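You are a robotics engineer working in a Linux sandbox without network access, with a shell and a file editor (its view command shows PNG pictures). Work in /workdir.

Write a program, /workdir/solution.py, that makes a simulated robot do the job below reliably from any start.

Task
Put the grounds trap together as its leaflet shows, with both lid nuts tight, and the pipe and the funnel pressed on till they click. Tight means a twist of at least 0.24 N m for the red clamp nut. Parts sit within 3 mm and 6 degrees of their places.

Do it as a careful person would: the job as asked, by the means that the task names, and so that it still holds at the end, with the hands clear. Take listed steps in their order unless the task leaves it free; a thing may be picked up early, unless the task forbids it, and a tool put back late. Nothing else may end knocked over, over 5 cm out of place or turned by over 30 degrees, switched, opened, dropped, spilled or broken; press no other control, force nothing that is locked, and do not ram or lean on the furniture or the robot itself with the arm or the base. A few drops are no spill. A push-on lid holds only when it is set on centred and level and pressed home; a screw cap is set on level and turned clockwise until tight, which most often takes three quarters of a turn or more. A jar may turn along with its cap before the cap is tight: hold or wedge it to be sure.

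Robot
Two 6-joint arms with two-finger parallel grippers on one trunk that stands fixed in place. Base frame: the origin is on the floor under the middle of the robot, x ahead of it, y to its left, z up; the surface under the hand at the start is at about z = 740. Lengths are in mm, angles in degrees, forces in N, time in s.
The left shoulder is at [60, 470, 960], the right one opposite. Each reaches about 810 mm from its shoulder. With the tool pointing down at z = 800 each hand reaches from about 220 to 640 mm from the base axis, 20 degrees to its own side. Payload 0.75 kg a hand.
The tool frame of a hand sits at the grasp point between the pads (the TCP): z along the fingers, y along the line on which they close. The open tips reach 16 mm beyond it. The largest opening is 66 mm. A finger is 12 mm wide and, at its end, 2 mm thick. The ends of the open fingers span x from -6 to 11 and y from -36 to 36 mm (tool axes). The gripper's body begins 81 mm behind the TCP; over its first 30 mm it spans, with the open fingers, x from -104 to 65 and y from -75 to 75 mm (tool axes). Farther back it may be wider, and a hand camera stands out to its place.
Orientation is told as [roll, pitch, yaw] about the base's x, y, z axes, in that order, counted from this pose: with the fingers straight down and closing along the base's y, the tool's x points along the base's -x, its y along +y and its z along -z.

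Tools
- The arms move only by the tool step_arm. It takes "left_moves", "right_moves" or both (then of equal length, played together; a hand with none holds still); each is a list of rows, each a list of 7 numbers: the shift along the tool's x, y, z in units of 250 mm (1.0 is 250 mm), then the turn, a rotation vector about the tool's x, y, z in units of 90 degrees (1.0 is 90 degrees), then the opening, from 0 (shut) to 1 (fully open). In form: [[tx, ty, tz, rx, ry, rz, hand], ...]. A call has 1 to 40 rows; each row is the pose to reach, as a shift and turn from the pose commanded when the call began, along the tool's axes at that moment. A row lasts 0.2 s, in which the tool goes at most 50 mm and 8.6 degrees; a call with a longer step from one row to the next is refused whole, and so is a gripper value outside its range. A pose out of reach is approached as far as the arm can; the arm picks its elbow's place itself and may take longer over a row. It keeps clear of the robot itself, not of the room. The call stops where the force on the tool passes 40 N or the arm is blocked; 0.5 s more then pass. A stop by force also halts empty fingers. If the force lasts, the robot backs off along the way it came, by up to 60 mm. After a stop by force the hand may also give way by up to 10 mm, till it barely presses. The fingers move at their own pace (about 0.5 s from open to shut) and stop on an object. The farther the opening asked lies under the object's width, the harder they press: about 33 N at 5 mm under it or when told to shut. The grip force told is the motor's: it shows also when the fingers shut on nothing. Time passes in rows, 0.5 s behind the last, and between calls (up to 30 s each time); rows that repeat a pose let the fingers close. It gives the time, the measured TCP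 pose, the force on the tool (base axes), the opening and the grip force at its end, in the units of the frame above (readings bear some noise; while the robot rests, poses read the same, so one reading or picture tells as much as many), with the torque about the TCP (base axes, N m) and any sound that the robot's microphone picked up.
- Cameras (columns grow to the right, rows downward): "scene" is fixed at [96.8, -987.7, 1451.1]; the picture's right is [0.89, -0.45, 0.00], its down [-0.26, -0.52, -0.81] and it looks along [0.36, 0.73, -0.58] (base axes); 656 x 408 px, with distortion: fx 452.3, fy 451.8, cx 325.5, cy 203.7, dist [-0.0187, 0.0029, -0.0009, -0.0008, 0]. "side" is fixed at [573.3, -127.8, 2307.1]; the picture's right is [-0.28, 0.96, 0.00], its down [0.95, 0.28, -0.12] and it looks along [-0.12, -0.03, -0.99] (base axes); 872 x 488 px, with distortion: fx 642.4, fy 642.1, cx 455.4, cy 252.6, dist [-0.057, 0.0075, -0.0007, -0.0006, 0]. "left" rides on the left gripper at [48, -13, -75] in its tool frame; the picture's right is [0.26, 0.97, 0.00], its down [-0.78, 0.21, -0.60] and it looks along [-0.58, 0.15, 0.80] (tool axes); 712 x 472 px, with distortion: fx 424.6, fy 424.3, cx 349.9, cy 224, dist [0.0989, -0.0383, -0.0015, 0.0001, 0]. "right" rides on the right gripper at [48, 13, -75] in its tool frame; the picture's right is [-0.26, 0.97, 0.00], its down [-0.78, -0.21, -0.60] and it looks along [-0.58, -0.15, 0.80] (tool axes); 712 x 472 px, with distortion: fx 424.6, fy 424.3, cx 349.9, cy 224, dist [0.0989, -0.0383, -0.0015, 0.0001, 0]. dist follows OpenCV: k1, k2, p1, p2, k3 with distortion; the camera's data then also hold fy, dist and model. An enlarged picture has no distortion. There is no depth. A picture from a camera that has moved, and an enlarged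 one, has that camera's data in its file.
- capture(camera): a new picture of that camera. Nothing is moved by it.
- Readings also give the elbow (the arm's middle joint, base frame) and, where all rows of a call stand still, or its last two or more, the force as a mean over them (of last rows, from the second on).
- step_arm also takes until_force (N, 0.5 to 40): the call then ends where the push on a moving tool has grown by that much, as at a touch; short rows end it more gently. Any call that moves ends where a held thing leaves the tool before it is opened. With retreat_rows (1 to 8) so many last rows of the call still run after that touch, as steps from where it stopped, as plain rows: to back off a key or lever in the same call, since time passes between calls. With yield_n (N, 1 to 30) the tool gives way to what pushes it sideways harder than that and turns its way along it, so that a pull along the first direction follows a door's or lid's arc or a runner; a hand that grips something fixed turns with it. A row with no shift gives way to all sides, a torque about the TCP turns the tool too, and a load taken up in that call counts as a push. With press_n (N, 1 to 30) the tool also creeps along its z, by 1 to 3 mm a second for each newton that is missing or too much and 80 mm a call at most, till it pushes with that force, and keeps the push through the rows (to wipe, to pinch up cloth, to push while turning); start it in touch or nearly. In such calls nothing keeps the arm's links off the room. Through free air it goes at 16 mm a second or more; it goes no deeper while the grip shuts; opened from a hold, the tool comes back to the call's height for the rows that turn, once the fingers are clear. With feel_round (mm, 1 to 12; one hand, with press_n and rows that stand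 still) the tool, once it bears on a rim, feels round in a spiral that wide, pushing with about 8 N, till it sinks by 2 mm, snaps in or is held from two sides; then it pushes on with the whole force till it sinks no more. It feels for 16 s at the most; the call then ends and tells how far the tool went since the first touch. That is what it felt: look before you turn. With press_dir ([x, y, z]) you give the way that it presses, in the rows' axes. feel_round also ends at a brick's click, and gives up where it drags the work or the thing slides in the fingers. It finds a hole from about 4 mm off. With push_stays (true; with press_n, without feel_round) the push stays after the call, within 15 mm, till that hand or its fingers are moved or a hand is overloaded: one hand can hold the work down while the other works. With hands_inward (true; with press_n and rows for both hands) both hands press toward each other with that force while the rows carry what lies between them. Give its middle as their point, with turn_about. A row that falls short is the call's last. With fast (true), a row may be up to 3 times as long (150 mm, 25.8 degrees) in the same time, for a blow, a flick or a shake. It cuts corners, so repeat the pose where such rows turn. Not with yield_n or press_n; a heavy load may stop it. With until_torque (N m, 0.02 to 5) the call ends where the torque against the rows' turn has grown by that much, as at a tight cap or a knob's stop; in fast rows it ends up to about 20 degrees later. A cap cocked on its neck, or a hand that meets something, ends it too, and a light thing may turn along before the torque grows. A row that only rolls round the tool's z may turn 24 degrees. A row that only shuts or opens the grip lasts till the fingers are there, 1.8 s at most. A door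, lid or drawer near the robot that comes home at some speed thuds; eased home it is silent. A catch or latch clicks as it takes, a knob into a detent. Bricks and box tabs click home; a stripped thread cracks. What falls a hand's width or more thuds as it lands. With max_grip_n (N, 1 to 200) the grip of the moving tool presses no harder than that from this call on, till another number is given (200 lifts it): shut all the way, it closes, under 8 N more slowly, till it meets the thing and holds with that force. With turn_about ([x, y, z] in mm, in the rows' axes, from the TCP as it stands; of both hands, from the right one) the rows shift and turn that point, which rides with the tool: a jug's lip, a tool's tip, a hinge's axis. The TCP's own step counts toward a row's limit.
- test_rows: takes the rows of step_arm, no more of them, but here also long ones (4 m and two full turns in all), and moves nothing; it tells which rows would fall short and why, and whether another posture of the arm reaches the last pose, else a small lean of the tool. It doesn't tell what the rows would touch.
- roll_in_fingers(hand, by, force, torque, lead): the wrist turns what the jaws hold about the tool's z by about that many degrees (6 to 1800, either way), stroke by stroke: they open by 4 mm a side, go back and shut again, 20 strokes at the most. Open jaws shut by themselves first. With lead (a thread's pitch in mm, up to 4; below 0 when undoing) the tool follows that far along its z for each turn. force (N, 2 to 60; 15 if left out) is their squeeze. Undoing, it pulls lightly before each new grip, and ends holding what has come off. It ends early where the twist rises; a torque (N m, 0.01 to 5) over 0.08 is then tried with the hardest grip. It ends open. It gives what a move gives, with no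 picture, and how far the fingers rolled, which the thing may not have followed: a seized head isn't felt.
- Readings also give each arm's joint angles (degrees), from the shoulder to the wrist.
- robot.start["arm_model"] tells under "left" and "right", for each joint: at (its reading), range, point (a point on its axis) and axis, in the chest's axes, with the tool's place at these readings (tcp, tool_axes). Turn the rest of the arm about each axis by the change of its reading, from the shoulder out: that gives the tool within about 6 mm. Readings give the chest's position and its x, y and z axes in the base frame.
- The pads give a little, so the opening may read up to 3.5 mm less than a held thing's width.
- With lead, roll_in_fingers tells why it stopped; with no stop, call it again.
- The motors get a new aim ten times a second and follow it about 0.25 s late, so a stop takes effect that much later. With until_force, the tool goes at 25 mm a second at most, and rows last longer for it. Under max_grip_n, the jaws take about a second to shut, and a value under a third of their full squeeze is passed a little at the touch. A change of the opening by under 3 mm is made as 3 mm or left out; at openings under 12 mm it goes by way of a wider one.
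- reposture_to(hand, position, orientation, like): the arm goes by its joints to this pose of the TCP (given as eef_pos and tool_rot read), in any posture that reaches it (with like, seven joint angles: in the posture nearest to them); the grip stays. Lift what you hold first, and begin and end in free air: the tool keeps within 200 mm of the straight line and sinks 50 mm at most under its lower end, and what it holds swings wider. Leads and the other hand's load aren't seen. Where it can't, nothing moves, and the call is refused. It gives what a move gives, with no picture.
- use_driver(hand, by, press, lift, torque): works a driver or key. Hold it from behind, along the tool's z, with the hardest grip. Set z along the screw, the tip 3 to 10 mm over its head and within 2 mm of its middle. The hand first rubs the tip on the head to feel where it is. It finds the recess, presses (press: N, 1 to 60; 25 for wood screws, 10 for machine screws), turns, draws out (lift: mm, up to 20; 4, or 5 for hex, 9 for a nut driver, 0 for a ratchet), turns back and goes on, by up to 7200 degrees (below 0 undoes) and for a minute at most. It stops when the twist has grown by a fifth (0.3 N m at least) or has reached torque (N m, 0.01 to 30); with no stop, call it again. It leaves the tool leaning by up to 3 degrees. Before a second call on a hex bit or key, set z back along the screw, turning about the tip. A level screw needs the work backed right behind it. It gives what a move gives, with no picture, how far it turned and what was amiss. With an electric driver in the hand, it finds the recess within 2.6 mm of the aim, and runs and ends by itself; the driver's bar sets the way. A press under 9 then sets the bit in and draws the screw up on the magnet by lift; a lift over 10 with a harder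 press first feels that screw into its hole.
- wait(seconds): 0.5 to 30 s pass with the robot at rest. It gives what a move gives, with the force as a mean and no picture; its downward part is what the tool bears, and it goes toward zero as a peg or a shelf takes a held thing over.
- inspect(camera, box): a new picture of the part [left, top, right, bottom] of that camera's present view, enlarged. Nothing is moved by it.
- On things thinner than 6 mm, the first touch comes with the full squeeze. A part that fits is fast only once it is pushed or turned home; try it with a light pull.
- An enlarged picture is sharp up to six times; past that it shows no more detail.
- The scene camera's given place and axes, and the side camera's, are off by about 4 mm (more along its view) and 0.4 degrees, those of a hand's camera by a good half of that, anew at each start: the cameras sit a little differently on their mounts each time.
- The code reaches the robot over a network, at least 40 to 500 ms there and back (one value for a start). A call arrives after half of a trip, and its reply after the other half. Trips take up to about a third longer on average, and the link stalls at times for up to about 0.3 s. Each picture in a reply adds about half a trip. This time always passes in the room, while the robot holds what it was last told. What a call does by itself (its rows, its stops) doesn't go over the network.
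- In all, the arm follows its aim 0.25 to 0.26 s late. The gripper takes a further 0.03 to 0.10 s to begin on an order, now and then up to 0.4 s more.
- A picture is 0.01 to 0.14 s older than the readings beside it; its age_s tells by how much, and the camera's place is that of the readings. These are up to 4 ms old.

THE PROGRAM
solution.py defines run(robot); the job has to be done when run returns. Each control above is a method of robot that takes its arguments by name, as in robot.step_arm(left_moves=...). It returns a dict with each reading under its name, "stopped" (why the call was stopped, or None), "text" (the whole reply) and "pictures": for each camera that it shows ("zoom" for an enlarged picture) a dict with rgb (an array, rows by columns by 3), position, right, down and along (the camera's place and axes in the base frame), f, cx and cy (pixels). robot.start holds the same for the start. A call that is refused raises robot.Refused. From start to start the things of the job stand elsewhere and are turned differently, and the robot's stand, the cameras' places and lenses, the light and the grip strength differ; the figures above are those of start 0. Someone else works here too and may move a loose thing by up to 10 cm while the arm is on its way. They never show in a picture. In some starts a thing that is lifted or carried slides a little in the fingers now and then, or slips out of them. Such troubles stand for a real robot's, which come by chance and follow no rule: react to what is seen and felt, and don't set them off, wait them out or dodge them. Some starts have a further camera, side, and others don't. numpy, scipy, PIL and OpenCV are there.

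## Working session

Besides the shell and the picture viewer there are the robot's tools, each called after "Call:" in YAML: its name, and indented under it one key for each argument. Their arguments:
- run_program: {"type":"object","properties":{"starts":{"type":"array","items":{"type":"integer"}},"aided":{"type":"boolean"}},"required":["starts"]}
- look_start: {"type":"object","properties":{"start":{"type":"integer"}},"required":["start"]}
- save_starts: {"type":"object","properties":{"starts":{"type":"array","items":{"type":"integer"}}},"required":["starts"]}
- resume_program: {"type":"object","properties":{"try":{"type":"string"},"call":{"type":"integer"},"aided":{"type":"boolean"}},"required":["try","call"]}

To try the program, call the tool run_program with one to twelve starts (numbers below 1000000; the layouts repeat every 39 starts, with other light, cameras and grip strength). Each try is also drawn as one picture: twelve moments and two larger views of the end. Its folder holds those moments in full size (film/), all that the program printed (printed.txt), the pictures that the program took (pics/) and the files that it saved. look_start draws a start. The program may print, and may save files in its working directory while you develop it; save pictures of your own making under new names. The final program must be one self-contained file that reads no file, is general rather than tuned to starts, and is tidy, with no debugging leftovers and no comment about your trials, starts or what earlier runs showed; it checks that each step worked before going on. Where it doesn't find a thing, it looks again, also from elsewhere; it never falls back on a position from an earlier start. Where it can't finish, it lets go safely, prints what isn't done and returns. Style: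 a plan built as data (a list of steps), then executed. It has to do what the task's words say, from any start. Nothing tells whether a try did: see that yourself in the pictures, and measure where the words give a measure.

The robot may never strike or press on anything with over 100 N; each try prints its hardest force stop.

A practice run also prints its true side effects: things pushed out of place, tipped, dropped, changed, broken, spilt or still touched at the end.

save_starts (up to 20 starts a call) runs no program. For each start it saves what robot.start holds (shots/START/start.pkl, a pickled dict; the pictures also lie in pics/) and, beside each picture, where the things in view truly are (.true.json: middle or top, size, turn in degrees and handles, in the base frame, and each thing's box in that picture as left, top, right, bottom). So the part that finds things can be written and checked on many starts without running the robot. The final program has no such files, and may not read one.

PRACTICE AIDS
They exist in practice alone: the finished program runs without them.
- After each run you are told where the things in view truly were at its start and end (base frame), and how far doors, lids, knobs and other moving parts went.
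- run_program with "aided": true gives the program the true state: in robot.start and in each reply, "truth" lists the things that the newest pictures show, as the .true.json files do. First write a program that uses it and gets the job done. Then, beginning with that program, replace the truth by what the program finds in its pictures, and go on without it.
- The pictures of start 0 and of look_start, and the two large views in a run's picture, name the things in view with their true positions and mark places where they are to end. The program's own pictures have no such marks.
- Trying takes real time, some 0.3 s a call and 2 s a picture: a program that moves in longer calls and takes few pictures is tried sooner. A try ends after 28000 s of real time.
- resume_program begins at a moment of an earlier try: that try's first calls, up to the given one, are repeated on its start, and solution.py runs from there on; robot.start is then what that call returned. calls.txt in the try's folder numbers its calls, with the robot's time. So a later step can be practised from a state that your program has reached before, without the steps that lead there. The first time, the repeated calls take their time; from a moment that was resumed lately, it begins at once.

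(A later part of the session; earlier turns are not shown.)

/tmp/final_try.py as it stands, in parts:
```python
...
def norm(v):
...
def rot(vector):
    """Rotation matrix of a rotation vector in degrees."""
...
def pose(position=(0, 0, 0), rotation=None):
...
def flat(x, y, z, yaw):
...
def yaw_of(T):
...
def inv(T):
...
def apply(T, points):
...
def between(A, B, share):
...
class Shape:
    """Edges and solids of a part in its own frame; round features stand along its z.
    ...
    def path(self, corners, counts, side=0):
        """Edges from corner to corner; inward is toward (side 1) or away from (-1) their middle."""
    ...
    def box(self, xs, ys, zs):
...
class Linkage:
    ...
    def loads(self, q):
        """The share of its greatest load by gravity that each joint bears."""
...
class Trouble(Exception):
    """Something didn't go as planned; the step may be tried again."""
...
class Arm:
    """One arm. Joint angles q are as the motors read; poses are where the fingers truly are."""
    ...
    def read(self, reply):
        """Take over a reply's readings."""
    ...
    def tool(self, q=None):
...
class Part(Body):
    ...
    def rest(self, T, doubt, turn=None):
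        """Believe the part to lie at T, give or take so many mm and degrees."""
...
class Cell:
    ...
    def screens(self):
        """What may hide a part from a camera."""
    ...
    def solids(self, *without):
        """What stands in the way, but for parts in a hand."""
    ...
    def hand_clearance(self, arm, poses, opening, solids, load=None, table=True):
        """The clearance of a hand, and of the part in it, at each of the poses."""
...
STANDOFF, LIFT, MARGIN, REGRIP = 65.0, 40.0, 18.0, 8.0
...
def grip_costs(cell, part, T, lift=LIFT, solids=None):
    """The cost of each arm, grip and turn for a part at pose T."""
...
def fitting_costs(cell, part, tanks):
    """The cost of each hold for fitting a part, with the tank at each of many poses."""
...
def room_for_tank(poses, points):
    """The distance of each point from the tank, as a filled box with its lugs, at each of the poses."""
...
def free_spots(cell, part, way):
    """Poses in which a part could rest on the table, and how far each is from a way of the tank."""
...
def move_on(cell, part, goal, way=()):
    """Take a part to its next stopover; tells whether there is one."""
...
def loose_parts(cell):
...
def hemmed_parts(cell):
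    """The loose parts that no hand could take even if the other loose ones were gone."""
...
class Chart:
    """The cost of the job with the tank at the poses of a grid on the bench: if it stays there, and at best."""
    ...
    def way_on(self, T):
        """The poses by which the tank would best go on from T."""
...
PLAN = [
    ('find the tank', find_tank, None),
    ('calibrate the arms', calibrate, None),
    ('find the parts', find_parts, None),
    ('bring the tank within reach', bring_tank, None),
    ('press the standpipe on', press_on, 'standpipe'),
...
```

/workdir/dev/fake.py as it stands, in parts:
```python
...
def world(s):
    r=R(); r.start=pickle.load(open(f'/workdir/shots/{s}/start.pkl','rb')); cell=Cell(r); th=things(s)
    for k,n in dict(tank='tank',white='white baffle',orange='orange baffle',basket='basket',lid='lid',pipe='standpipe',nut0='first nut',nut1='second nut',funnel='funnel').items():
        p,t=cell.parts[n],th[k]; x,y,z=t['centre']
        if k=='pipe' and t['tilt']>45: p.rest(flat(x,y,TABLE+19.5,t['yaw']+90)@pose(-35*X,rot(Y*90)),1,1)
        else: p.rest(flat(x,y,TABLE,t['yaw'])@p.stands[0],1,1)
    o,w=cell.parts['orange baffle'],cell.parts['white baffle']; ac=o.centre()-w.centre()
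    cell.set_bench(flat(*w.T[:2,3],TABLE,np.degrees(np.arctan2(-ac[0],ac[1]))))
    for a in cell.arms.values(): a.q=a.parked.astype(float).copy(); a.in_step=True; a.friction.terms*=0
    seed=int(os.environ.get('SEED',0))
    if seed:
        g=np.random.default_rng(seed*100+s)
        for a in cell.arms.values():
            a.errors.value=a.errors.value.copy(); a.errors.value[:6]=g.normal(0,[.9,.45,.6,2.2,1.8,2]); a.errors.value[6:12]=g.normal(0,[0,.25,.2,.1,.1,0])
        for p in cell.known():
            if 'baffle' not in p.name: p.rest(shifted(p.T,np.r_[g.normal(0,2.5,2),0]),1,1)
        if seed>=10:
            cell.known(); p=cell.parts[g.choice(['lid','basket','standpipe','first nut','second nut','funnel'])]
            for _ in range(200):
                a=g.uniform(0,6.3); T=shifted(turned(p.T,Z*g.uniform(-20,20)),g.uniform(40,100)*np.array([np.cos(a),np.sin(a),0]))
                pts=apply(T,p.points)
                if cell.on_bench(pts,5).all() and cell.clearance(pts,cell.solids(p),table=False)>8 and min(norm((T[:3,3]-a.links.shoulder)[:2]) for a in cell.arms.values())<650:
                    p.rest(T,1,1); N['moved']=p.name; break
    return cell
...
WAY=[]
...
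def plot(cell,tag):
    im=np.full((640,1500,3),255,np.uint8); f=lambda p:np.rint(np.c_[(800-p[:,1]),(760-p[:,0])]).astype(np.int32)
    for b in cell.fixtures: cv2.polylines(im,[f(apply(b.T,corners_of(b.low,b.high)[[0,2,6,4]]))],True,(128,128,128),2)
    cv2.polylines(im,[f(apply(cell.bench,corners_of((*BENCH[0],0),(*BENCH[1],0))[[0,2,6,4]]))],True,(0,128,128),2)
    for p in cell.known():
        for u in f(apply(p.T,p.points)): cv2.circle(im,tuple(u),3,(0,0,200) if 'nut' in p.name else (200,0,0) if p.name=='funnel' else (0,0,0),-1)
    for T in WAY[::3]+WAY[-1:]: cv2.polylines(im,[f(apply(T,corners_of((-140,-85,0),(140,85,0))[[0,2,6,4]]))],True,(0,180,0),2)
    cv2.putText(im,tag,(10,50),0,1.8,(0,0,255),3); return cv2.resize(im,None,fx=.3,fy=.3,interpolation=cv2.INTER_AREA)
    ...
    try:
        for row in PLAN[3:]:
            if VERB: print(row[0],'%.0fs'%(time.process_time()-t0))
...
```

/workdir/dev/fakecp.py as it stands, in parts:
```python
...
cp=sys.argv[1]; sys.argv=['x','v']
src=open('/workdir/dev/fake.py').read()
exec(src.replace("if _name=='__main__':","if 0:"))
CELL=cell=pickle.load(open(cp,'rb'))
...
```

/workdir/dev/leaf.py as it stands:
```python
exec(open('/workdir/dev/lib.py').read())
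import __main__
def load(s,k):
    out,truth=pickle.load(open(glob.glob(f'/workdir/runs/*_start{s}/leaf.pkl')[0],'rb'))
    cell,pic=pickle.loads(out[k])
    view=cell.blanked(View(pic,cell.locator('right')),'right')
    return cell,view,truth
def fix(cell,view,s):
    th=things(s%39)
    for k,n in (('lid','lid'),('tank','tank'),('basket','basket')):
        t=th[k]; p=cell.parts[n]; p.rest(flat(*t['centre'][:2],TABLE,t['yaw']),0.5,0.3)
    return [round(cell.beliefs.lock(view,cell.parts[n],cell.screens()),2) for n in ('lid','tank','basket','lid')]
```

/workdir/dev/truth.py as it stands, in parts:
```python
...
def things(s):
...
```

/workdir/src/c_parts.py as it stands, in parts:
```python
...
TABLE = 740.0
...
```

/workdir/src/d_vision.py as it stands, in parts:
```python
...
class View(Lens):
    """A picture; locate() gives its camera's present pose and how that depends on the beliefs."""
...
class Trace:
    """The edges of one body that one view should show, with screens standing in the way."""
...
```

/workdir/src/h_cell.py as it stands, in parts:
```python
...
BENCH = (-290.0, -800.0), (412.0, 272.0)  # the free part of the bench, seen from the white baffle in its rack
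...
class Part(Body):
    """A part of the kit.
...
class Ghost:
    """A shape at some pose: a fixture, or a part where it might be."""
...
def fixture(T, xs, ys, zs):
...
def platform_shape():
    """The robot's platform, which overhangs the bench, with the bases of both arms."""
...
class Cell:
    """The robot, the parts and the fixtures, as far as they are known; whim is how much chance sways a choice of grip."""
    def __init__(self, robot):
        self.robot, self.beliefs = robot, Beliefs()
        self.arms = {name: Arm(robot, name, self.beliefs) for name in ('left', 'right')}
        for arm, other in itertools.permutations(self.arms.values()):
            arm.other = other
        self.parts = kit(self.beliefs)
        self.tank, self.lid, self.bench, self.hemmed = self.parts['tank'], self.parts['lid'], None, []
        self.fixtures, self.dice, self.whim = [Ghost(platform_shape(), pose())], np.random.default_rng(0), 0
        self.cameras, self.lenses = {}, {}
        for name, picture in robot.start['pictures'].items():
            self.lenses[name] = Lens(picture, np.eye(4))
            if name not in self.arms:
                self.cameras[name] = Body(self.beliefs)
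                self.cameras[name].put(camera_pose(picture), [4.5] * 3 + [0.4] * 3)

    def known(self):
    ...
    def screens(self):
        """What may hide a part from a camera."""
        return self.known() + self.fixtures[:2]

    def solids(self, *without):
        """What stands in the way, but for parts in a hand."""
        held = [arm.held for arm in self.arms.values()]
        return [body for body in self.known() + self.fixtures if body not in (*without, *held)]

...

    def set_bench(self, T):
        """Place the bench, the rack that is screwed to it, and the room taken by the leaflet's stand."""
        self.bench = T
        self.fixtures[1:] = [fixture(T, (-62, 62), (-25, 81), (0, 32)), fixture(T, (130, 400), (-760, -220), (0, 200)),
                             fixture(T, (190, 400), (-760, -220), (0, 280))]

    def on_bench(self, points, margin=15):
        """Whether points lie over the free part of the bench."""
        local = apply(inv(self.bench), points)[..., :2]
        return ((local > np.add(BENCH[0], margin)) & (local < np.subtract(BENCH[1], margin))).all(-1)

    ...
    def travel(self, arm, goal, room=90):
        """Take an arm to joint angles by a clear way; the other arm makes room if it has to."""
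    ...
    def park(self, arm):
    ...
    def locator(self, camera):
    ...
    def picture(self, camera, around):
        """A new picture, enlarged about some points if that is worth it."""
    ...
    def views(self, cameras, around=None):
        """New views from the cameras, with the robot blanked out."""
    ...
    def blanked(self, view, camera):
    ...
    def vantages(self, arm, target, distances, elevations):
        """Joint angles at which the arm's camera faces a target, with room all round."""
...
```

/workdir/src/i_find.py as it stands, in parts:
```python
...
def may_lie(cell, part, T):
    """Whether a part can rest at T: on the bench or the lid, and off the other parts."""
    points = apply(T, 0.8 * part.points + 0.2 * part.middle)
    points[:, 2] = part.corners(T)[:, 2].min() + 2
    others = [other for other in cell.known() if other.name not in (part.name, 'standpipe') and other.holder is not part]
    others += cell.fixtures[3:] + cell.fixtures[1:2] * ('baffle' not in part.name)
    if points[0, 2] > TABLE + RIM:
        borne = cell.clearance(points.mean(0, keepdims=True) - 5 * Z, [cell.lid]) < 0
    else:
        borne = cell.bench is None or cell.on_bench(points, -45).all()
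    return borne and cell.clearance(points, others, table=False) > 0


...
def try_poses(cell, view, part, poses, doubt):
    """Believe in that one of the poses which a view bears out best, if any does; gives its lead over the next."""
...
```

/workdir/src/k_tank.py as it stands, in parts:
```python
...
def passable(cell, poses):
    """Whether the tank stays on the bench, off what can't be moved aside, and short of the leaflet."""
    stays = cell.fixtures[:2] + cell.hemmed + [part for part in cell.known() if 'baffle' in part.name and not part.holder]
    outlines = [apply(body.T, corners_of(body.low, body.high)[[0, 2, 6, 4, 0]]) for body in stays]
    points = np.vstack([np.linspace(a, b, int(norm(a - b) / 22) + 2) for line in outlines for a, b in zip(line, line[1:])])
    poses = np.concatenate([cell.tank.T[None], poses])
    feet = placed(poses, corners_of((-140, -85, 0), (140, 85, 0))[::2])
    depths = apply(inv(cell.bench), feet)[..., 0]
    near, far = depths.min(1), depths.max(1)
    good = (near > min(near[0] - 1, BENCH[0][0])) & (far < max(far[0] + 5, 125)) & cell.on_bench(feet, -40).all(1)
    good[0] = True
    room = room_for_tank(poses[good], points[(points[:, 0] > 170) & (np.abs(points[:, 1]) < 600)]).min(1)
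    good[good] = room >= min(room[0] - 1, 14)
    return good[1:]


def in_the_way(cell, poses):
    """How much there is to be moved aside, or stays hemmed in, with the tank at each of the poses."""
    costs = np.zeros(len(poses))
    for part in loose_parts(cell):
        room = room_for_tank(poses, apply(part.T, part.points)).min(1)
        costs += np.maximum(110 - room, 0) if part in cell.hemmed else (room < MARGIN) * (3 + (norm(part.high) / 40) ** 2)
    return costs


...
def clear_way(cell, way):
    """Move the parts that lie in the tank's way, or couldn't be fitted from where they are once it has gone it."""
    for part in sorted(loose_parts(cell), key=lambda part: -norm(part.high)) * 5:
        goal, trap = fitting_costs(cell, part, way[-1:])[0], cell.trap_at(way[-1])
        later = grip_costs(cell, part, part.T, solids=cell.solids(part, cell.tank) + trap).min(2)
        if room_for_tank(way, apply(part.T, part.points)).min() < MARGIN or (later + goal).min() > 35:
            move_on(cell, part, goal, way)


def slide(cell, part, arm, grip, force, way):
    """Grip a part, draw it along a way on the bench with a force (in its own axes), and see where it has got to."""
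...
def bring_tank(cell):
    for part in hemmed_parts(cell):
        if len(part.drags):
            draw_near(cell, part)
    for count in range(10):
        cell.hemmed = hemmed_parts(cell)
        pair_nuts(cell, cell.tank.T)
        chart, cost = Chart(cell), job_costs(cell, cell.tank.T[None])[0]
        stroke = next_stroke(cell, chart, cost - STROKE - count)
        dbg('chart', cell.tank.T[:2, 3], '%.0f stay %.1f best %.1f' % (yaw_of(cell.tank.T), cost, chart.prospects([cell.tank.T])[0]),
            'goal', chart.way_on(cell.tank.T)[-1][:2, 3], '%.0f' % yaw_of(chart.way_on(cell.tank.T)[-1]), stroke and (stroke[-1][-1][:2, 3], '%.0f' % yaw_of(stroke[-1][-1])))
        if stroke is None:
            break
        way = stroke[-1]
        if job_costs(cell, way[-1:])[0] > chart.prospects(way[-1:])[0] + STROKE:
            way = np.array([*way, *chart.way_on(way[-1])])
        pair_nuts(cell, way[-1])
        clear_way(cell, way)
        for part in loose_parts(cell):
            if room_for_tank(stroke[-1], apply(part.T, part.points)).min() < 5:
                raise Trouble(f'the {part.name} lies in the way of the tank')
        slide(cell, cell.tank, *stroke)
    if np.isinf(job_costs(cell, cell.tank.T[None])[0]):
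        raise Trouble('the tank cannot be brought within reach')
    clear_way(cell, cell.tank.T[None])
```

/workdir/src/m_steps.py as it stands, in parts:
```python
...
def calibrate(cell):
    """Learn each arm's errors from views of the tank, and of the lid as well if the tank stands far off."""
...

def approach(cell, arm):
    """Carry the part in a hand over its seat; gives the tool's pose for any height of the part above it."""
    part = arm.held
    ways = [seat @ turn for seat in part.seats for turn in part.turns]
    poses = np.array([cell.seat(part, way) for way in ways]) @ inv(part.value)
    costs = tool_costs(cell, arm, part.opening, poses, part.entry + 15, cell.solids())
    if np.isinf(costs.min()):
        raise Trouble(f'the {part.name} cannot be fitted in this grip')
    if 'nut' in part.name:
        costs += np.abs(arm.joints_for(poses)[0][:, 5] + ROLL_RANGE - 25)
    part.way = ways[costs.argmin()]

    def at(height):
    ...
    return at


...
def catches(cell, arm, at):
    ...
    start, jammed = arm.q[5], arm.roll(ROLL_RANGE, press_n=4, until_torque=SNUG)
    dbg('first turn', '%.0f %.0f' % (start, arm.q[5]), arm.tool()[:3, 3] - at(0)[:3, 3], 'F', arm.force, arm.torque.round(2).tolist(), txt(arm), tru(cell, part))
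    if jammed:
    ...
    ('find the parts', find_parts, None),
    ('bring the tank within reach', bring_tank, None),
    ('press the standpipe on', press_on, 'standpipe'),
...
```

```bash
cd /workdir && cut -c1-200 runs/038_start56/dbg.txt | grep -v -e '  try ' -e straddle | sed -n '8,60p' | cut -c1-175
```

```text
[27] look 0.3s tank 0.67(3060) d0.7/0.0
[27] == checkpoint step (<function find_parts at 0x7f661f1a87c0>, None) t=75 pics 7
[67] == checkpoint step (<function bring_tank at 0x7f661f1a84a0>, None) t=192 pics 27
[67] chart [439.  -54.8] -88 stay inf best 69.3 goal [340.7 -18.3] -30 (array([359.5, -40.2]), '-52')
[67] stopover funnel [242.3 152.3 765.1] (array([225., 235., 765.]), array([0., 0., 1.]))
[70] look 0.3s funnel 0.91(370) d0.9/0.0
[73] grasp funnel left 0 12 miss [ 0.   0.6  0.8 -0.  -0.1  0.2] open 53.4 cost 3.3
[77] put down True [-0.5  0.6  0.3  0.2  0.  -0.2] F [-0.5  0.9  1.2]
[80] stopover first nut [ 237.4 -103.4  747.7] (array([ 225. , -165. ,  747.7]), array([0., 0., 1.]))
[83] look 0.2s first  0.60(190) d1.1/0.0
[86] grasp first nut right 0 12 miss [-0.4  0.6 -1.2 -0.1  0.1 -0. ] open 32.0 cost 6.9
[90] put down True [-1.2 -0.8 -0.1 -0.3  0.3  0.5] F [-0.9 -1.1  0.7]
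[93] stopover second nut [ 311.6 -103.6  747.8] (array([ 250. , -240. ,  747.7]), array([0., 0., 1.]))
[96] look 0.2s second 0.61(186) d1.7/0.0
[100] grasp second nut right 3 23 miss [ 0.4 -0.   0.4  0.2 -0.1  0. ] open 32.8 cost 14.3
[105] put down True [-1.6 -0.3  0.3  0.1  0.2  0.3] F [0.9 0.9 1.8]
[111] look 0.3s tank 0.54(1540) d0.2/0.1
[115] slid tank left [-75.  84. 112.] [-5.5 -9.5  0. ] 31 miss [-0.9  6.9 -7.7  1.5  0.6 -0.3] F [10.   9.5  0.5] 2.9
[120] look 0.4s tank 0.63(2890) d7.5/0.6
[120] chart [362.  -39.9] -53 stay inf best 65.9 goal [280.6   1.6] -90 (array([285.1, -26.6]), '-88')
[120] stopover first nut [ 223.7 -165.9  747.7] None
[120] stopover first nut [ 223.7 -165.9  747.7] None
[120] stopover first nut [ 223.7 -165.9  747.7] None
[120] stopover first nut [ 223.7 -165.9  747.7] None
[120] stopover first nut [ 223.7 -165.9  747.7] None
[120] TROUBLE Trouble('the first nut lies in the way of the tank') 
[120] chart [362.  -39.9] -53 stay inf best 65.9 goal [280.6   1.6] -90 (array([285.1, -26.6]), '-88')
[120] stopover first nut [ 223.7 -165.9  747.7] None
[120] stopover first nut [ 223.7 -165.9  747.7] None
[120] stopover first nut [ 223.7 -165.9  747.7] None
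[120] stopover first nut [ 223.7 -165.9  747.7] None
[120] stopover first nut [ 223.7 -165.9  747.7] None
[120] TROUBLE Trouble('the first nut lies in the way of the tank') 
[120] chart [362.  -39.9] -53 stay inf best 65.9 goal [280.6   1.6] -90 (array([285.1, -26.6]), '-88')
[120] stopover first nut [ 223.7 -165.9  747.7] None
[120] stopover first nut [ 223.7 -165.9  747.7] None
[120] stopover first nut [ 223.7 -165.9  747.7] None
[120] stopover first nut [ 223.7 -165.9  747.7] None
[120] stopover first nut [ 223.7 -165.9  747.7] None
[120] TROUBLE Trouble('the first nut lies in the way of the tank') 
[144] chart [362.  -39.7] -53 stay inf best 65.9 goal [280.6   1.6] -90 (array([285.2, -26.4]), '-88')
[144] stopover second nut [ 223.1 -166.9  747.7] None
[144] stopover second nut [ 223.1 -166.9  747.7] None
[144] stopover second nut [ 223.1 -166.9  747.7] None
[144] stopover second nut [ 223.1 -166.9  747.7] None
[144] stopover second nut [ 223.1 -166.9  747.7] None
[144] TROUBLE Trouble('the second nut lies in the way of the tank') 
[144] chart [362.  -39.7] -53 stay inf best 65.9 goal [280.6   1.6] -90 (array([285.2, -26.4]), '-88')
[144] stopover second nut [ 223.1 -166.9  747.7] None
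[144] stopover second nut [ 223.1 -166.9  747.7] None
[144] stopover second nut [ 223.1 -166.9  747.7] None
[144] stopover second nut [ 223.1 -166.9  747.7] None
[144] stopover second nut [ 223.1 -166.9  747.7] None
```

```bash
cd /workdir && cat > /tmp/e2.py <<'EOF'
import sys
sys.path.insert(0,'dev'); from ed import *
open('src/c_parts.py','a').write('''

def leaflet_shape():
    """The leaflet's board, which leans back from its foot along x: its outline, its grid and its dark pictures."""
    shape, slope = Shape((-1, 0, 0)), np.array([X, rot(X * 60) @ Y])
    lines = [[(-210, 0), (-210, 305), (210, 305), (210, 0), (-210, 0)], [(0, 8.5), (0, 96)]]
    lines += [[(-202, v), (202, v)] for v in (8.5, 96, 185, 273.5)] + [[(u, 96), (u, 273.5)] for u in (-101, 0, 101)]
    pictures = [[(44, 12), (157, 12), (157, 80.5), (44, 80.5)], [(-71, 162), (-19.5, 148), (-30.5, 126), (-82, 140.5)],
                [(-129.5, 89.5), (-58, 70), (-58, 34), (-73.5, 13.5), (-145, 34), (-145, 59.5)],
                [(-174, 251), (-116.5, 236), (-116.5, 206.5), (-129.5, 189), (-187.5, 205.5), (-187.5, 227.5)]]
    for corners, side in [(line, 0) for line in lines] + [(picture + picture[:1], 1) for picture in pictures]:
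        lengths = np.linalg.norm(np.diff(corners, axis=0), axis=1)
        shape.path(np.array(corners) @ slope, (lengths / (8 if side else 20)).astype(int), side)
    for top in np.linspace(33, 264, 8):
        shape.box((-222, 222), (1 + top * np.tan(np.radians(30)), 215), (0, top))
    return shape
''')
sub('h_cell.py','''        self.fixtures, self.dice, self.whim = [Ghost(platform_shape(), pose())], np.random.default_rng(0), 0
''','''        self.leaflet, self.fixtures = Part(self.beliefs, 'leaflet', leaflet_shape()), {'platform': Ghost(platform_shape(), pose())}
        self.dice, self.whim = np.random.default_rng(0), 0
''')
sub('h_cell.py','return self.known() + self.fixtures[:2]','return self.known() + [body for name, body in self.fixtures.items() if name != \'leaflet\']')
sub('h_cell.py','for body in self.known() + self.fixtures if','for body in (*self.known(), *self.fixtures.values()) if')
between('h_cell.py','    def set_bench(self, T):','    def on_bench(self','''    def set_bench(self, T):
        """Place the bench, the rack that is screwed to it and, until the leaflet is seen, the room behind the parts."""
        self.bench, self.fixtures['rack'] = T, fixture(T, (-62, 62), (-25, 81), (0, 32))
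        self.fixtures.setdefault('leaflet', fixture(T, (190, 400), (-760, -180), (0, 280)))

''')
sub('i_find.py','''    others += cell.fixtures[3:] + cell.fixtures[1:2] * ('baffle' not in part.name)
''','''    others += [body for name, body in cell.fixtures.items() if name != ('rack' if 'baffle' in part.name else part.name)]
''')
sub('k_tank.py','''    """Whether the tank stays on the bench, off what can't be moved aside, and short of the leaflet."""
    stays = cell.fixtures[:2] + cell.hemmed + [part for part in cell.known() if 'baffle' in part.name and not part.holder]
''','''    """Whether the tank stays on the bench and off what can't be moved aside."""
    stays = [*cell.fixtures.values(), *cell.hemmed] + [part for part in cell.known() if 'baffle' in part.name and not part.holder]
''')
sub('k_tank.py','''    depths = apply(inv(cell.bench), feet)[..., 0]
    near, far = depths.min(1), depths.max(1)
    good = (near > min(near[0] - 1, BENCH[0][0])) & (far < max(far[0] + 5, 125)) & cell.on_bench(feet, -40).all(1)
''','''    near = apply(inv(cell.bench), feet)[..., 0].min(1)
    good = (near > min(near[0] - 1, BENCH[0][0])) & cell.on_bench(feet, -40).all(1)
''')
sub('m_steps.py','''def approach(cell, arm):''','''def find_leaflet(cell):
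    """The leaflet stands somewhere behind the parts, facing the robot; hands and parts have to keep clear of it."""
    leaflet, places = cell.leaflet, list(itertools.product((70, 130, 190), range(-580, -360, 70)))
    for y, arm in itertools.product((-490, -380, -600), reversed(cell.arms.values())):
        options = cell.vantages(arm, apply(cell.bench, (230, y, 130)), (560, 640), (45, 50))
        options = [q for q in options if (arm.tool(q) @ arm.mount)[:3, 2] @ cell.bench[:3, 0] > 0.4]
        if options:
            cell.park(arm.other)
            cell.travel(arm, min(options, key=lambda q: abs(q[3])))
            try_poses(cell, *cell.views([arm.name]), leaflet, [cell.bench @ flat(*place, 0, -90) for place in places], 25)
        if leaflet.known:
            cell.fixtures['leaflet'] = Ghost(leaflet.shape, leaflet.T @ pose(-30 * Y))
            return
    raise Trouble('could not find the leaflet')


def approach(cell, arm):''')
sub('m_steps.py','''    ('bring the tank within reach',''','''    ('find the leaflet', find_leaflet, None),
    ('bring the tank within reach',''')
EOF
timeout 60 python3 /tmp/e2.py
cat > /tmp/l2.py <<'EOF'
exec(open('/workdir/dev/leaf.py').read())
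def dbg(*a): LOG.append(a)
ims=[]
for s in [int(a) for a in sys.argv[1:]]:
  for k in range(3):
    old,_,truth=load(s,k); LOG=[]
    out,truth=pickle.load(open(glob.glob(f'/workdir/runs/*_start{s}/leaf.pkl')[0],'rb')); _,pic=pickle.loads(out[k])
    class R: pass
    r=R(); r.start=pickle.load(open(f'/workdir/shots/{s%39}/start.pkl','rb')); cell=Cell(r)
    for n,a in cell.arms.items(): a.q,a.mount,a.opening=old.arms[n].q,old.arms[n].mount,old.arms[n].opening
    view=cell.blanked(View(pic,cell.locator('right')),'right')
    m=fix(cell,view,s); th=things(s%39)
    o,w=np.array(th['orange']['centre']),np.array(th['white']['centre']); ac=o-w
    cell.set_bench(flat(*w[:2],TABLE,np.degrees(np.arctan2(-ac[0],ac[1]))))
    t0=time.time(); L=cell.leaflet
    lead=try_poses(cell,view,L,[cell.bench@flat(*p,0,-90) for p in itertools.product((70,130,190),range(-580,-360,70))],25)
    tr=[t for t in truth.values() if t['name']=='trap leaflet']
    print(s,k,'cal',max(m),'%.0fs'%(time.time()-t0),L.known and (apply(L.T,(0,94,0))[:2].round(),round(yaw_of(L.T))),tr and (tr[0]['centre'][:2],tr[0]['yaw']),sorted([l[-1][6:] for l in LOG])[::-1][:12:3],flush=True)
EOF
timeout 580 python3 /tmp/l2.py 1014 1015 1016 1017 1018 1019 1020 1021 1022 1023 2>&1 | cut -c1-200
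```

```text
1014 0 cal 0.93 2s (array([ 801., -422.]), -89) [] ['0.67 seen 1560', '0.66 seen 1560', '0.50 seen 1590', '0.00 seen 1774']
1014 1 cal 0.72 2s False [] ['0.82 seen 463', '0.81 seen 463', '0.00 seen 992', '0.00 seen 1683']
1014 2 cal 0.88 3s (array([ 801., -421.]), -88) [] ['0.68 seen 2162', '0.67 seen 2162', '0.65 seen 2162', '0.00 seen 1984']
1015 0 cal 0.86 3s (array([ 729., -323.]), -87) ([731.0, -323.0], -88.0) ['0.60 seen 2081', '0.60 seen 2081', '0.54 seen 2097', '0.00 seen 1857']
1015 1 cal 0.59 2s False ([731.0, -323.0], -88.0) ['0.53 seen 950', '0.53 seen 950', '0.00 seen 652', '0.00 seen 1646']
1015 2 cal 0.82 3s (array([ 729., -323.]), -87) ([731.0, -323.0], -88.0) ['0.57 seen 2298', '0.57 seen 2297', '0.57 seen 2297', '0.00 seen 2244']
1016 0 cal 0.88 3s (array([ 752., -204.]), -92) [] ['0.68 seen 2164', '0.68 seen 2164', '0.00 seen 2113', '0.00 seen 1955']
1016 1 cal 0.96 3s (array([ 752., -204.]), -92) [] ['0.69 seen 1979', '0.69 seen 1979', '0.50 seen 1981', '0.00 seen 2009']
1016 2 cal 0.9 3s (array([ 752., -204.]), -92) [] ['0.69 seen 2044', '0.68 seen 2044', '0.45 seen 2052', '0.00 seen 1946']
1017 0 cal 0.85 2s (array([ 779., -269.]), -79) [] ['0.64 seen 2152', '0.64 seen 2151', '0.52 seen 2146', '0.00 seen 1962']
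1017 1 cal 0.92 3s (array([ 779., -270.]), -79) [] ['0.63 seen 1820', '0.62 seen 1820', '0.00 seen 2063', '0.00 seen 1897']
1017 2 cal 0.86 2s (array([ 779., -270.]), -79) [] ['0.62 seen 2033', '0.61 seen 2033', '0.00 seen 2227', '0.00 seen 1820']
1018 0 cal 0.97 2s (array([ 679., -179.]), -95) ([680.0, -180.0], -95.0) ['0.71 seen 2026', '0.70 seen 2025', '0.70 seen 2025', '0.00 seen 1917']
1018 1 cal 0.94 2s (array([ 678., -179.]), -95) ([680.0, -180.0], -95.0) ['0.69 seen 2174', '0.68 seen 2174', '0.66 seen 2172', '0.00 seen 1847']
1018 2 cal 0.98 2s (array([ 680., -170.]), -94) ([680.0, -180.0], -95.0) ['0.73 seen 2002', '0.72 seen 2002', '0.72 seen 2002', '0.00 seen 1613']
1019 0 cal 0.9 2s (array([ 798., -461.]), -89) [] ['0.61 seen 1587', '0.61 seen 1587', '0.42 seen 1627', '0.00 seen 1813']
1019 1 cal 0.69 2s False [] ['0.67 seen 827', '0.66 seen 827', '0.00 seen 512', '0.00 seen 1409']
1019 2 cal 0.82 2s (array([ 798., -462.]), -89) [] ['0.62 seen 2277', '0.61 seen 2279', '0.61 seen 2277', '0.00 seen 1974']
1020 0 cal 0.96 2s False [] ['0.00 seen 2152', '0.00 seen 2036', '0.00 seen 1784', '0.00 seen 1399']
1020 1 cal 0.99 2s False [] ['0.72 seen 884', '0.00 seen 657', '0.00 seen 1804', '0.00 seen 1418']
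1020 2 cal 0.91 2s False [] ['0.47 seen 2179', '0.00 seen 2201', '0.00 seen 2103', '0.00 seen 2036']
1021 0 cal 0.9 2s (array([ 768., -300.]), -82) ([770.0, -299.0], -82.0) ['0.69 seen 2212', '0.69 seen 2212', '0.68 seen 2211', '0.00 seen 2149']
1021 1 cal 0.64 2s (array([ 767., -301.]), -82) ([770.0, -299.0], -82.0) ['0.66 seen 1883', '0.66 seen 1882', '0.66 seen 1882', '0.00 seen 1374']
1021 2 cal 0.87 2s (array([ 767., -300.]), -81) ([770.0, -299.0], -82.0) ['0.65 seen 2404', '0.65 seen 2404', '0.65 seen 2404', '0.00 seen 2245']
1022 0 cal 0.86 2s (array([669., -93.]), -88) ([670.0, -95.0], -88.0) ['0.63 seen 1928', '0.62 seen 1928', '0.00 seen 1911', '0.00 seen 1521']
1022 1 cal 0.88 2s (array([669., -95.]), -88) ([670.0, -95.0], -88.0) ['0.59 seen 2195', '0.57 seen 2205', '0.00 seen 2164', '0.00 seen 1909']
1022 2 cal 0.89 2s (array([669., -90.]), -87) ([670.0, -95.0], -88.0) ['0.61 seen 1688', '0.60 seen 1665', '0.00 seen 1983', '0.00 seen 1587']
1023 0 cal 0.96 2s (array([ 745., -148.]), -89) ([746.0, -148.0], -90.0) ['0.68 seen 2198', '0.68 seen 2197', '0.68 seen 2197', '0.00 seen 2136']
1023 1 cal 0.99 2s (array([ 744., -148.]), -89) ([746.0, -148.0], -90.0) ['0.70 seen 2063', '0.70 seen 2063', '0.70 seen 2063', '0.00 seen 1936']
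1023 2 cal 0.96 2s (array([ 745., -146.]), -89) ([746.0, -148.0], -90.0) ['0.69 seen 2114', '0.69 seen 2113', '0.49 seen 2120', '0.00 seen 1972']
```

```bash
cd /workdir && python3 - <<'EOF'
import cv2,numpy as np,glob
fs=sorted(glob.glob('runs/039_start1020/pics/0*right.png'))[1:4]
cv2.imwrite('v/a.png',np.hstack([cv2.resize(cv2.imread(f),(400,265),interpolation=cv2.INTER_AREA) for f in fs]))
EOF
sed 's/itertools.product((70,130,190),range(-580,-360,70))/itertools.product((70,130,190,250),range(-650,-290,70))/' /tmp/l2.py > /tmp/l3.py; timeout 200 python3 /tmp/l3.py 1020
```

```text
1020 0 cal 0.96 4s (array([ 739., -375.]), -107) [] ['0.69 seen 1890', '0.00 seen 891', '0.00 seen 572', '0.00 seen 2047']
1020 1 cal 0.99 3s False [] ['0.66 seen 885', '0.00 seen 850', '0.00 seen 657', '0.00 seen 2145']
1020 2 cal 0.91 3s False [] ['0.00 seen 2257', '0.00 seen 2201', '0.00 seen 2103', '0.00 seen 2058']
```

View /workdir/v/a.png

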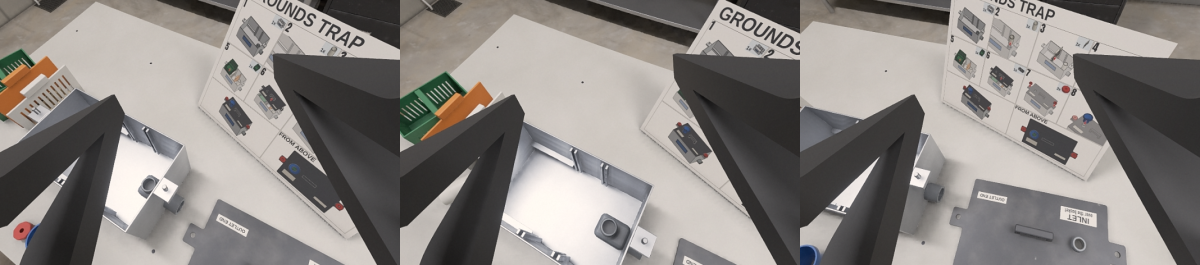

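```bash
cd /workdir && cat > /tmp/l4.py <<'EOF'
exec(open('/workdir/dev/leaf.py').read())
def dbg(*a): LOG.append(a)
res={}
for s in [int(a) for a in sys.argv[2:]]:
    class R: pass
    r=R(); r.start=pickle.load(open(f'/workdir/shots/{s}/start.pkl','rb')); th=things(s)
    for cam in ('scene','side'):
        cell=Cell(r); LOG=[]; L=cell.leaflet
        view=cell.blanked(View(r.start['pictures'][cam],cell.locator(cam)),cam)
        m=fix(cell,view,s)
        o,w=np.array(th['orange']['centre']),np.array(th['white']['centre']); ac=o-w
        cell.set_bench(flat(*w[:2],TABLE,np.degrees(np.arctan2(-ac[0],ac[1]))))
        try_poses(cell,view,L,[cell.bench@flat(x,y,0,a) for x,y,a in itertools.product((70,130,190),range(-580,-360,70),(-104,-90,-76))],25)
        if L.known: break
    B=inv(cell.bench)@L.T; tr=th.get('trap leaflet')
    print(s,cam,L.known and (B[:2,3].round(),round(yaw_of(B)),apply(L.T,(0,94,0))[:2].round()),tr and (tr['centre'][:2],tr['yaw']),max(l[-1][6:] for l in LOG),flush=True)
    if L.known: res[s]=L.T
pickle.dump(res,open(sys.argv[1],'wb'))
EOF
(OMP_NUM_THREADS=1 timeout 560 python3 /tmp/l4.py /tmp/la.pkl $(seq 0 19) > /tmp/la.txt 2>&1 &  OMP_NUM_THREADS=1 timeout 560 python3 /tmp/l4.py /tmp/lb.pkl $(seq 20 38) > /tmp/lb.txt 2>&1; wait); cat /tmp/la.txt /tmp/lb.txt | sed 's/array//g' | cut -c1-120
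```

```text
0 scene (([ 189., -518.]), -88, ([ 803., -418.])) None 0.67 seen 2385
1 scene (([ 167., -470.]), -87, ([ 730., -318.])) None 0.64 seen 2140
2 scene (([ 191., -498.]), -91, ([ 755., -203.])) None 0.73 seen 2228
3 scene (([ 168., -534.]), -79, ([ 780., -269.])) None 0.70 seen 2516
4 scene (([ 172., -517.]), -95, ([ 686., -179.])) None 0.66 seen 2381
5 scene (([ 187., -506.]), -89, ([ 801., -457.])) None 0.66 seen 2275
6 scene (([ 130., -496.]), -108, ([ 739., -378.])) None 0.62 seen 1998
7 scene (([ 153., -462.]), -82, ([ 766., -302.])) None 0.55 seen 1973
8 side False ([670.0, -95.0], -88.0) 0.60 seen 387
9 scene (([ 179., -447.]), -90, ([ 743., -149.])) ([746.0, -148.0], -90.0) 0.59 seen 1864
10 side (([ 185., -435.]), -91, ([749., -39.])) None 0.68 seen 2151
11 scene (([ 184., -421.]), -93, ([798.,  21.])) None 0.66 seen 2057
12 side (([ 128., -524.]), -91, ([ 692., -229.])) ([693.0, -229.0], -92.0) 0.67 seen 1630
13 scene (([ 147., -552.]), -83, ([ 710., -444.])) None 0.65 seen 2222
14 scene (([ 196., -508.]), -90, ([ 760., -111.])) None 0.59 seen 1873
15 scene (([ 153., -555.]), -93, ([ 716., -263.])) ([717.0, -266.0], -94.0) 0.67 seen 2432
16 scene (([ 157., -513.]), -91, ([876., 144.])) None 0.68 seen 2393
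17 scene (([ 166., -507.]), -92, ([ 730., -362.])) None 0.59 seen 1711
18 scene (([ 189., -359.]), -77, ([ 800., -240.])) ([744.0, -290.0], -94.0) 0.63 seen 1643
19 scene (([ 185., -526.]), -84, ([ 798., -370.])) None 0.67 seen 2285
20 scene (([ 169., -533.]), -88, ([ 783., -183.])) None 0.63 seen 2280
21 scene (([ 164., -485.]), -82, ([727., -75.])) None 0.66 seen 1826
22 scene (([ 176., -470.]), -94, ([ 739., -329.])) None 0.57 seen 354
23 scene (([ 145., -393.]), -88, ([709.,   7.])) ([712.0, 9.0], -88.0) 0.53 seen 1830
24 scene (([ 142., -557.]), -86, ([ 756., -404.])) None 0.60 seen 2312
25 scene (([ 148., -549.]), -79, ([ 711., -134.])) ([709.0, -138.0], -80.0) 0.65 seen 2336
26 scene (([ 154., -458.]), -86, ([ 768., -304.])) None 0.56 seen 2291
27 side (([ 144., -571.]), -87, ([ 708., -369.])) None 0.64 seen 2391
28 scene (([ 192., -476.]), -88, ([ 756., -176.])) None 0.71 seen 2491
29 scene (([ 149., -553.]), -92, ([ 713., -260.])) ([713.0, -260.0], -93.0) 0.65 seen 2543
30 scene (([ 152., -540.]), -89, ([ 766., -392.])) ([766.0, -389.0], -89.0) 0.66 seen 1793
31 scene (([ 156., -514.]), -84, ([ 720., -307.])) None 0.61 seen 2386
32 scene (([ 141., -552.]), -88, ([ 705., -151.])) None 0.61 seen 2483
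33 scene (([ 162., -473.]), -93, ([ 726., -330.])) None 0.70 seen 1328
34 scene (([ 178., -457.]), -92, ([ 692., -114.])) ([690.0, -117.0], -93.0) 0.68 seen 2242
35 scene (([ 159., -534.]), -88, ([ 723., -234.])) ([723.0, -235.0], -89.0) 0.63 seen 2412
36 scene (([ 176., -445.]), -73, ([ 786., -221.])) None 0.62 seen 1845
37 scene (([ 143., -512.]), -93, ([ 707., -319.])) None 0.67 seen 2422
38 scene (([ 173., -525.]), -85, ([ 736., -319.])) ([738.0, -314.0], -84.0) 0.61 seen 1584
```

```bash
cd /workdir && cat > /tmp/e3.py <<'EOF'
import sys
sys.path.insert(0,'dev'); from ed import *
sub('c_parts.py','shape.box((-222, 222),','shape.box((-232, 232),')
between('m_steps.py','def find_leaflet(cell):','def approach(cell, arm):','''def find_leaflet(cell):
    """The leaflet stands somewhere behind the parts and faces the robot; if it isn't seen, all that room is shunned."""
    leaflet, places = cell.leaflet, itertools.product((70, 130, 190), range(-580, -360, 70), [0], (-104, -90, -76))
    poses = [cell.bench @ flat(*place) for place in places]
    for y, arm in itertools.product((-490, -380, -600), reversed(cell.arms.values())):
        options = cell.vantages(arm, apply(cell.bench, (230, y, 130)), (560, 640), (45, 50))
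        options = [q for q in options if (arm.tool(q) @ arm.mount)[:3, 2] @ cell.bench[:3, 0] > 0.4]
        if options:
            cell.park(arm.other)
            cell.travel(arm, min(options, key=lambda q: abs(q[3])))
            try_poses(cell, *cell.views([arm.name]), leaflet, poses, 25)
        if leaflet.known:
            break
    dbg('leaflet', leaflet.known, apply(leaflet.T, (0, 94, 0)), yaw_of(leaflet.T))
    unseen = fixture(cell.bench, (120, 400), (-780, -170), (0, 280))
    cell.fixtures['leaflet'] = Ghost(leaflet.shape, leaflet.T @ pose(-30 * Y)) if leaflet.known else unseen


''')
sub('/workdir/dev/fake.py','''    for a in cell.arms.values(): a.q=a.parked''','''    LT=pickle.load(open('/workdir/dev/leaflets.pkl','rb'))[s]; cell.leaflet.rest(LT,1,1); cell.prior=cell.fixtures['leaflet']; cell.fixtures['leaflet']=Ghost(cell.leaflet.shape,LT@pose(-30*Y))
    for a in cell.arms.values(): a.q=a.parked''')
sub('/workdir/dev/fake.py','for b in cell.fixtures:','for b in cell.fixtures.values():')
sub('/workdir/dev/fake.py','PLAN[3:]','PLAN[4:]')
EOF
timeout 60 python3 /tmp/e3.py; cat > /tmp/l5.py <<'EOF'
exec(open('/workdir/dev/lib.py').read())
res={**pickle.load(open('/tmp/la.pkl','rb')),**pickle.load(open('/tmp/lb.pkl','rb'))}
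for s in range(39):
    t=things(s).get('trap leaflet')
    if t: res[s]=flat(*t['centre'][:2],TABLE,t['yaw'])@pose(-94*Y)
pickle.dump(res,open('/workdir/dev/leaflets.pkl','wb')); print(len(res))
EOF
python3 /tmp/l5.py; cat dev/fakecp.py; cat dev/fakeall.sh
cat > /tmp/cal.py <<'EOF'
import sys
_name='x'
exec(open('/workdir/dev/fake.py').read().replace("if _name=='__main__':","if False:"))
def search(cell,parts,near=None,doubt=8):
    for p in parts: p.rest(p.T,doubt,4)
_f=Arm.follow
def fol(self,path,*a,**k):
    W[0]=min(W[0],CELL.hand_clearance(self,np.array([self.tool(q) for q in path]),66,[TRUE],table=False).min()); return _f(self,path,*a,**k)
Arm.follow=fol
def try_poses(cell,view,part,poses,d):
    arm=cell.arms[view]; lens=cell.lenses[view]; lens.T=arm.tool()@arm.mount
    v=cell.blanked(View({'rgb':np.zeros((lens.height,lens.width,3),np.uint8),'f':lens.f[0],'cx':lens.middle[0],'cy':lens.middle[1]},cell.locator(view)),view)
    seen=Trace(v,part,cell.screens()).seen; V.append('%s%d'%(view[0],seen)); part.known=seen>1400
Cell.views=lambda self,cams,around=None:cams
for s in range(39):
    CELL=cell=world(s); TRUE=cell.fixtures.pop('leaflet'); rack=cell.fixtures.pop('rack'); W=[99]; V=[]
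    ks=[p for p in cell.parts.values() if p is not cell.tank]
    for p in ks: p.known=False
    calibrate(cell); w=W[0]; W[0]=99
    for p in ks: p.known=True
    cell.set_bench(cell.bench); cell.leaflet.known=False
    find_leaflet(cell)
    print(s,'%.0f %.0f'%(w,W[0]),*V,end=' | ',flush=True)
EOF
timeout 500 python3 /tmp/cal.py
```

```text
39
import sys
cp=sys.argv[1]; sys.argv=['x','v']
src=open('/workdir/dev/fake.py').read()
exec(src.replace("if _name=='__main__':","if 0:"))
CELL=cell=pickle.load(open(cp,'rb'))
fresh=kit(Beliefs())
for n,p in cell.parts.items(): p.drags,p.rooms=fresh[n].drags,{}
cell.robot=R()
for a in cell.arms.values(): a.robot=cell.robot; a.in_step=True
print([p.name for p in hemmed_parts(cell)], cell.lid.T[:2,3],yaw_of(cell.lid.T))
for row in PLAN[3:int(os.environ.get('UPTO',4))]:
    print(row[0]); globals()[row[1].__name__](cell,*[cell.parts[row[2]]] if row[2] else [])
print(cell.lid.T[:2,3],yaw_of(cell.lid.T))
#!/bin/bash
cd /workdir; export OMP_NUM_THREADS=1 OPENBLAS_NUM_THREADS=1
L=${@:-$(seq 0 38)}
echo $L | xargs -n1 -P2 python3 dev/fake.py 2>&1 | sort -n
0 40 40 r2405 | 1 40 40 r2299 | 2 40 40 r2234 | 3 40 40 r2363 | 4 40 40 r2157 | 5 40 40 r2362 | 6 40 40 r2187 | 7 40 40 r2291 | 8 40 40 r2236 | 9 40 40 r2294 | 10 40 40 r2285 | 11 40 40 r2347 | 12 40 40 r2234 | 13 40 40 r2293 | 14 40 40 r2272 | 15 40 40 r2187 | 16 40 40 r2386 | 17 40 40 r2272 | 18 40 40 r2067 | 19 40 40 r2362 | 20 40 40 r2242 | 21 40 40 r2292 | 22 40 40 r2280 | 23 40 40 r2148 | 24 40 40 r2225 | 25 40 40 r2231 | 26 40 40 r2333 | 27 40 40 r2232 | 28 40 40 r2314 | 29 40 40 r2201 | 30 40 40 r2278 | 31 40 40 r2313 | 32 40 40 r2189 | 33 40 40 r2297 | 34 40 40 r2198 | 35 40 40 r2197 | 36 40 40 r2336 | 37 40 40 r2174 | 38 40 40 r2269 | 
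```

```bash
cd /workdir
cat > /tmp/r7.py <<'EOF'
import sys
sys.argv=['x','v']
exec(open('/workdir/dev/fake.py').read().replace("if _name=='__main__':","if 0:"))
def load(f,layout):
    cell=pickle.load(open(f,'rb')); cell=cell[0] if isinstance(cell,tuple) else cell
    if isinstance(cell.fixtures,list):
        cell.fixtures=dict(zip(('platform','rack'),cell.fixtures))
        cell.fixtures['leaflet']=Ghost(leaflet_shape(),pickle.load(open('/workdir/dev/leaflets.pkl','rb'))[layout]@pose(-30*Y))
    cell.robot=R()
    for a in cell.arms.values(): a.robot=cell.robot; a.in_step=True
    return cell
EOF
cat > /tmp/r8.py <<'EOF'
exec(open('/tmp/r7.py').read())
CELL=cell=load('runs/038_start56/look/120.pkl',17)
cell.tank.rest(flat(362,-39.9,TABLE,-53),1,1)
nut=cell.parts['first nut']
now=grip_costs(cell,nut,nut.T).min(2); print('now',now)
print([p.name for p in hemmed_parts(cell)])
chart=Chart(cell); way=np.array(chart.way_on(cell.tank.T)); WAY[:]=list(way)
spots,room=free_spots(cell,nut,way); print(len(spots),(room>24).sum())
print(fitting_costs(cell,nut,way[-1:])[0])
print(cell.parts['second nut'].T[:3,3], grip_costs(cell,nut,nut.T,solids=cell.solids(*loose_parts(cell))).min(2))
im=plot(cell,'17'); cv2.imwrite('v/a.png',cv2.resize(im,None,fx=2,fy=2))
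EOF
timeout 200 python3 /tmp/r8.py
```

```text
now [[  inf   inf   inf   inf   inf   inf   inf]
 [ 3.44  4.47 21.05 11.28 12.02 10.8   7.2 ]]
[]
254 225
[[3.51  inf  inf  inf  inf  inf  inf]
 [ inf  inf  inf  inf  inf  inf  inf]]
[ 248.37 -240.29  740.  ] [[  inf   inf   inf   inf   inf   inf   inf]
 [ 3.44  4.47 21.05 11.28 12.02 10.8   7.2 ]]
```

View /workdir/v/a.png

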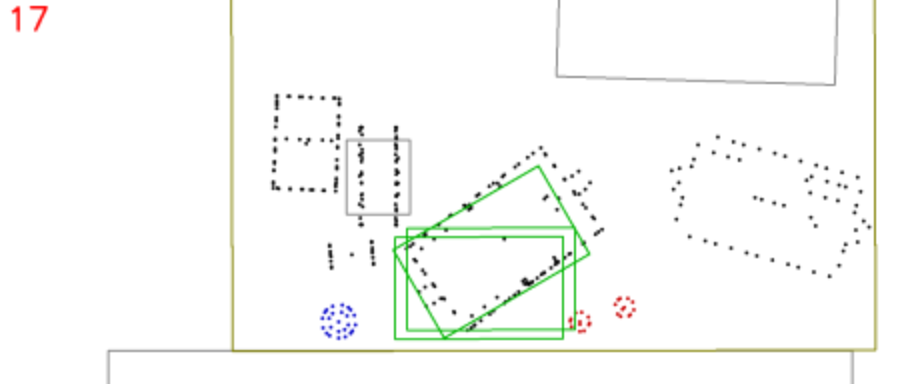

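```bash
cd /workdir && cat > /tmp/e4.py <<'EOF'
import sys
sys.path.insert(0,'dev'); from ed import *
sub('k_tank.py','''        if room_for_tank(way, apply(part.T, part.points)).min() < MARGIN or (later + goal).min() > 35:
            move_on(cell, part, goal, way)
''','''        blocks = room_for_tank(way, apply(part.T, part.points)).min() < MARGIN
        if (blocks or (later + goal).min() > 35) and not move_on(cell, part, goal, way) and blocks:
            move_on(cell, part, np.zeros(goal.shape), way)
''')
sub('k_tank.py','''    for count in range(10):
        cell.hemmed = hemmed_parts(cell)
''','''    stuck = []
    for count in range(10):
        cell.hemmed = hemmed_parts(cell) + stuck
''')
sub('k_tank.py','''        for part in loose_parts(cell):
            if room_for_tank(stroke[-1], apply(part.T, part.points)).min() < 5:
                raise Trouble(f'the {part.name} lies in the way of the tank')
        slide(cell, cell.tank, *stroke)
''','''        blocking = [part for part in loose_parts(cell) if room_for_tank(stroke[-1], apply(part.T, part.points)).min() < 5]
        stuck = stuck + blocking if blocking else []
        if not blocking:
            slide(cell, cell.tank, *stroke)
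''')
open('/tmp/r7.py','a').write('''
def go(cell,first=4):
    for row in PLAN[first:]:
        print(row[0]); globals()[row[1].__name__](cell,*[cell.parts[row[2]]] if row[2] else [])
''')
EOF
timeout 60 python3 /tmp/e4.py; cat > /tmp/r8.py <<'EOF'
exec(open('/tmp/r7.py').read())
CELL=cell=load('runs/038_start56/look/120.pkl',17)
cell.tank.rest(flat(362,-39.9,TABLE,-53),1,1)
go(cell)
EOF
timeout 400 python3 /tmp/r8.py 2>&1 | grep -v -e 'lined up' -e aimed -e straddle -e lowered -e 'stroke t' -e confirm -e 'put down' | cut -c1-150 | tail -32
```

```text
    stopover first nut [ 325.  -315.   747.7] None
    slid tank right [ 80. -84. 112.] [-5.5  -9.53  0.  ] 31 miss [-0. -0. -0. -0.  0.  0.] F [-0.2 -0.2  1. ] -1.0
    chart [285.24 -26.02] -89 stay 64.5 best 59.4 goal [280.62   1.64] -90 (array([276.96,   2.73]), '-89')
    stopover second nut [ 248.37 -240.29  747.7 ] (array([450. ,  35. , 747.7]), array([0., 0., 1.]))
    grasp second nut right 6 11 miss [-0. -0. -0. -0.  0.  0.] open 32 cost 15.3
    slid tank left [-139.  -42.  112.] [-10.63  -2.85   0.  ] 7 miss [-0.    0.01 -0.01  0.    0.   -0.  ] F [ 0.6  0.6 -1.3] -1.0
    chart [276.95   2.74] -89 stay 44.5 best 45.0 goal [280.62   1.64] -90 None
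press the standpipe on
    grasp standpipe left 12 47 miss [-0.01  0.   -0.    0.    0.    0.  ] open 38 cost 17.7
    pushed in grip True 
    pressed True 
slide the white baffle in
    grasp white baffle left 0 0 miss [-0.    0.   -0.01  0.    0.    0.  ] open 11 cost 4.8
slide the orange baffle in
    grasp orange baffle left 2 0 miss [-0.    0.   -0.01  0.    0.   -0.  ] open 11 cost 12.1
set the basket in
    grasp basket left 0 1 miss [-0.01  0.   -0.01  0.    0.   -0.  ] open 11 cost 3.2
put the lid on
    grasp lid right 7 0 miss [-0.01  0.   -0.   -0.    0.    0.  ] open 12 cost 4.5
tighten the first nut
    grasp first nut right 0 21 miss [-0. -0. -0. -0.  0.  0.] open 32 cost 8.2
    nut seen [-0. -0. -0.]
    first turn -142 166 [ 1.03 -0.73 -0.01] F [-0.2 -0.2  1. ] [0.0, 0.02, -0.01]  
tighten the second nut
    grasp second nut left 0 7 miss [-0.    0.   -0.01  0.    0.   -0.  ] open 32 cost 12.5
    nut seen [-0.    0.   -0.01]
    first turn -147 166 [-0.27 -0.09 -0.  ] F [ 0.6  0.6 -1.3] [0.01, -0.04, 0.0]  
press the funnel on
    grasp funnel left 0 23 miss [-0.    0.01 -0.    0.    0.   -0.  ] open 55 cost 6.7
    pushed in grip True 
    pressed True 
take the hands away
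```

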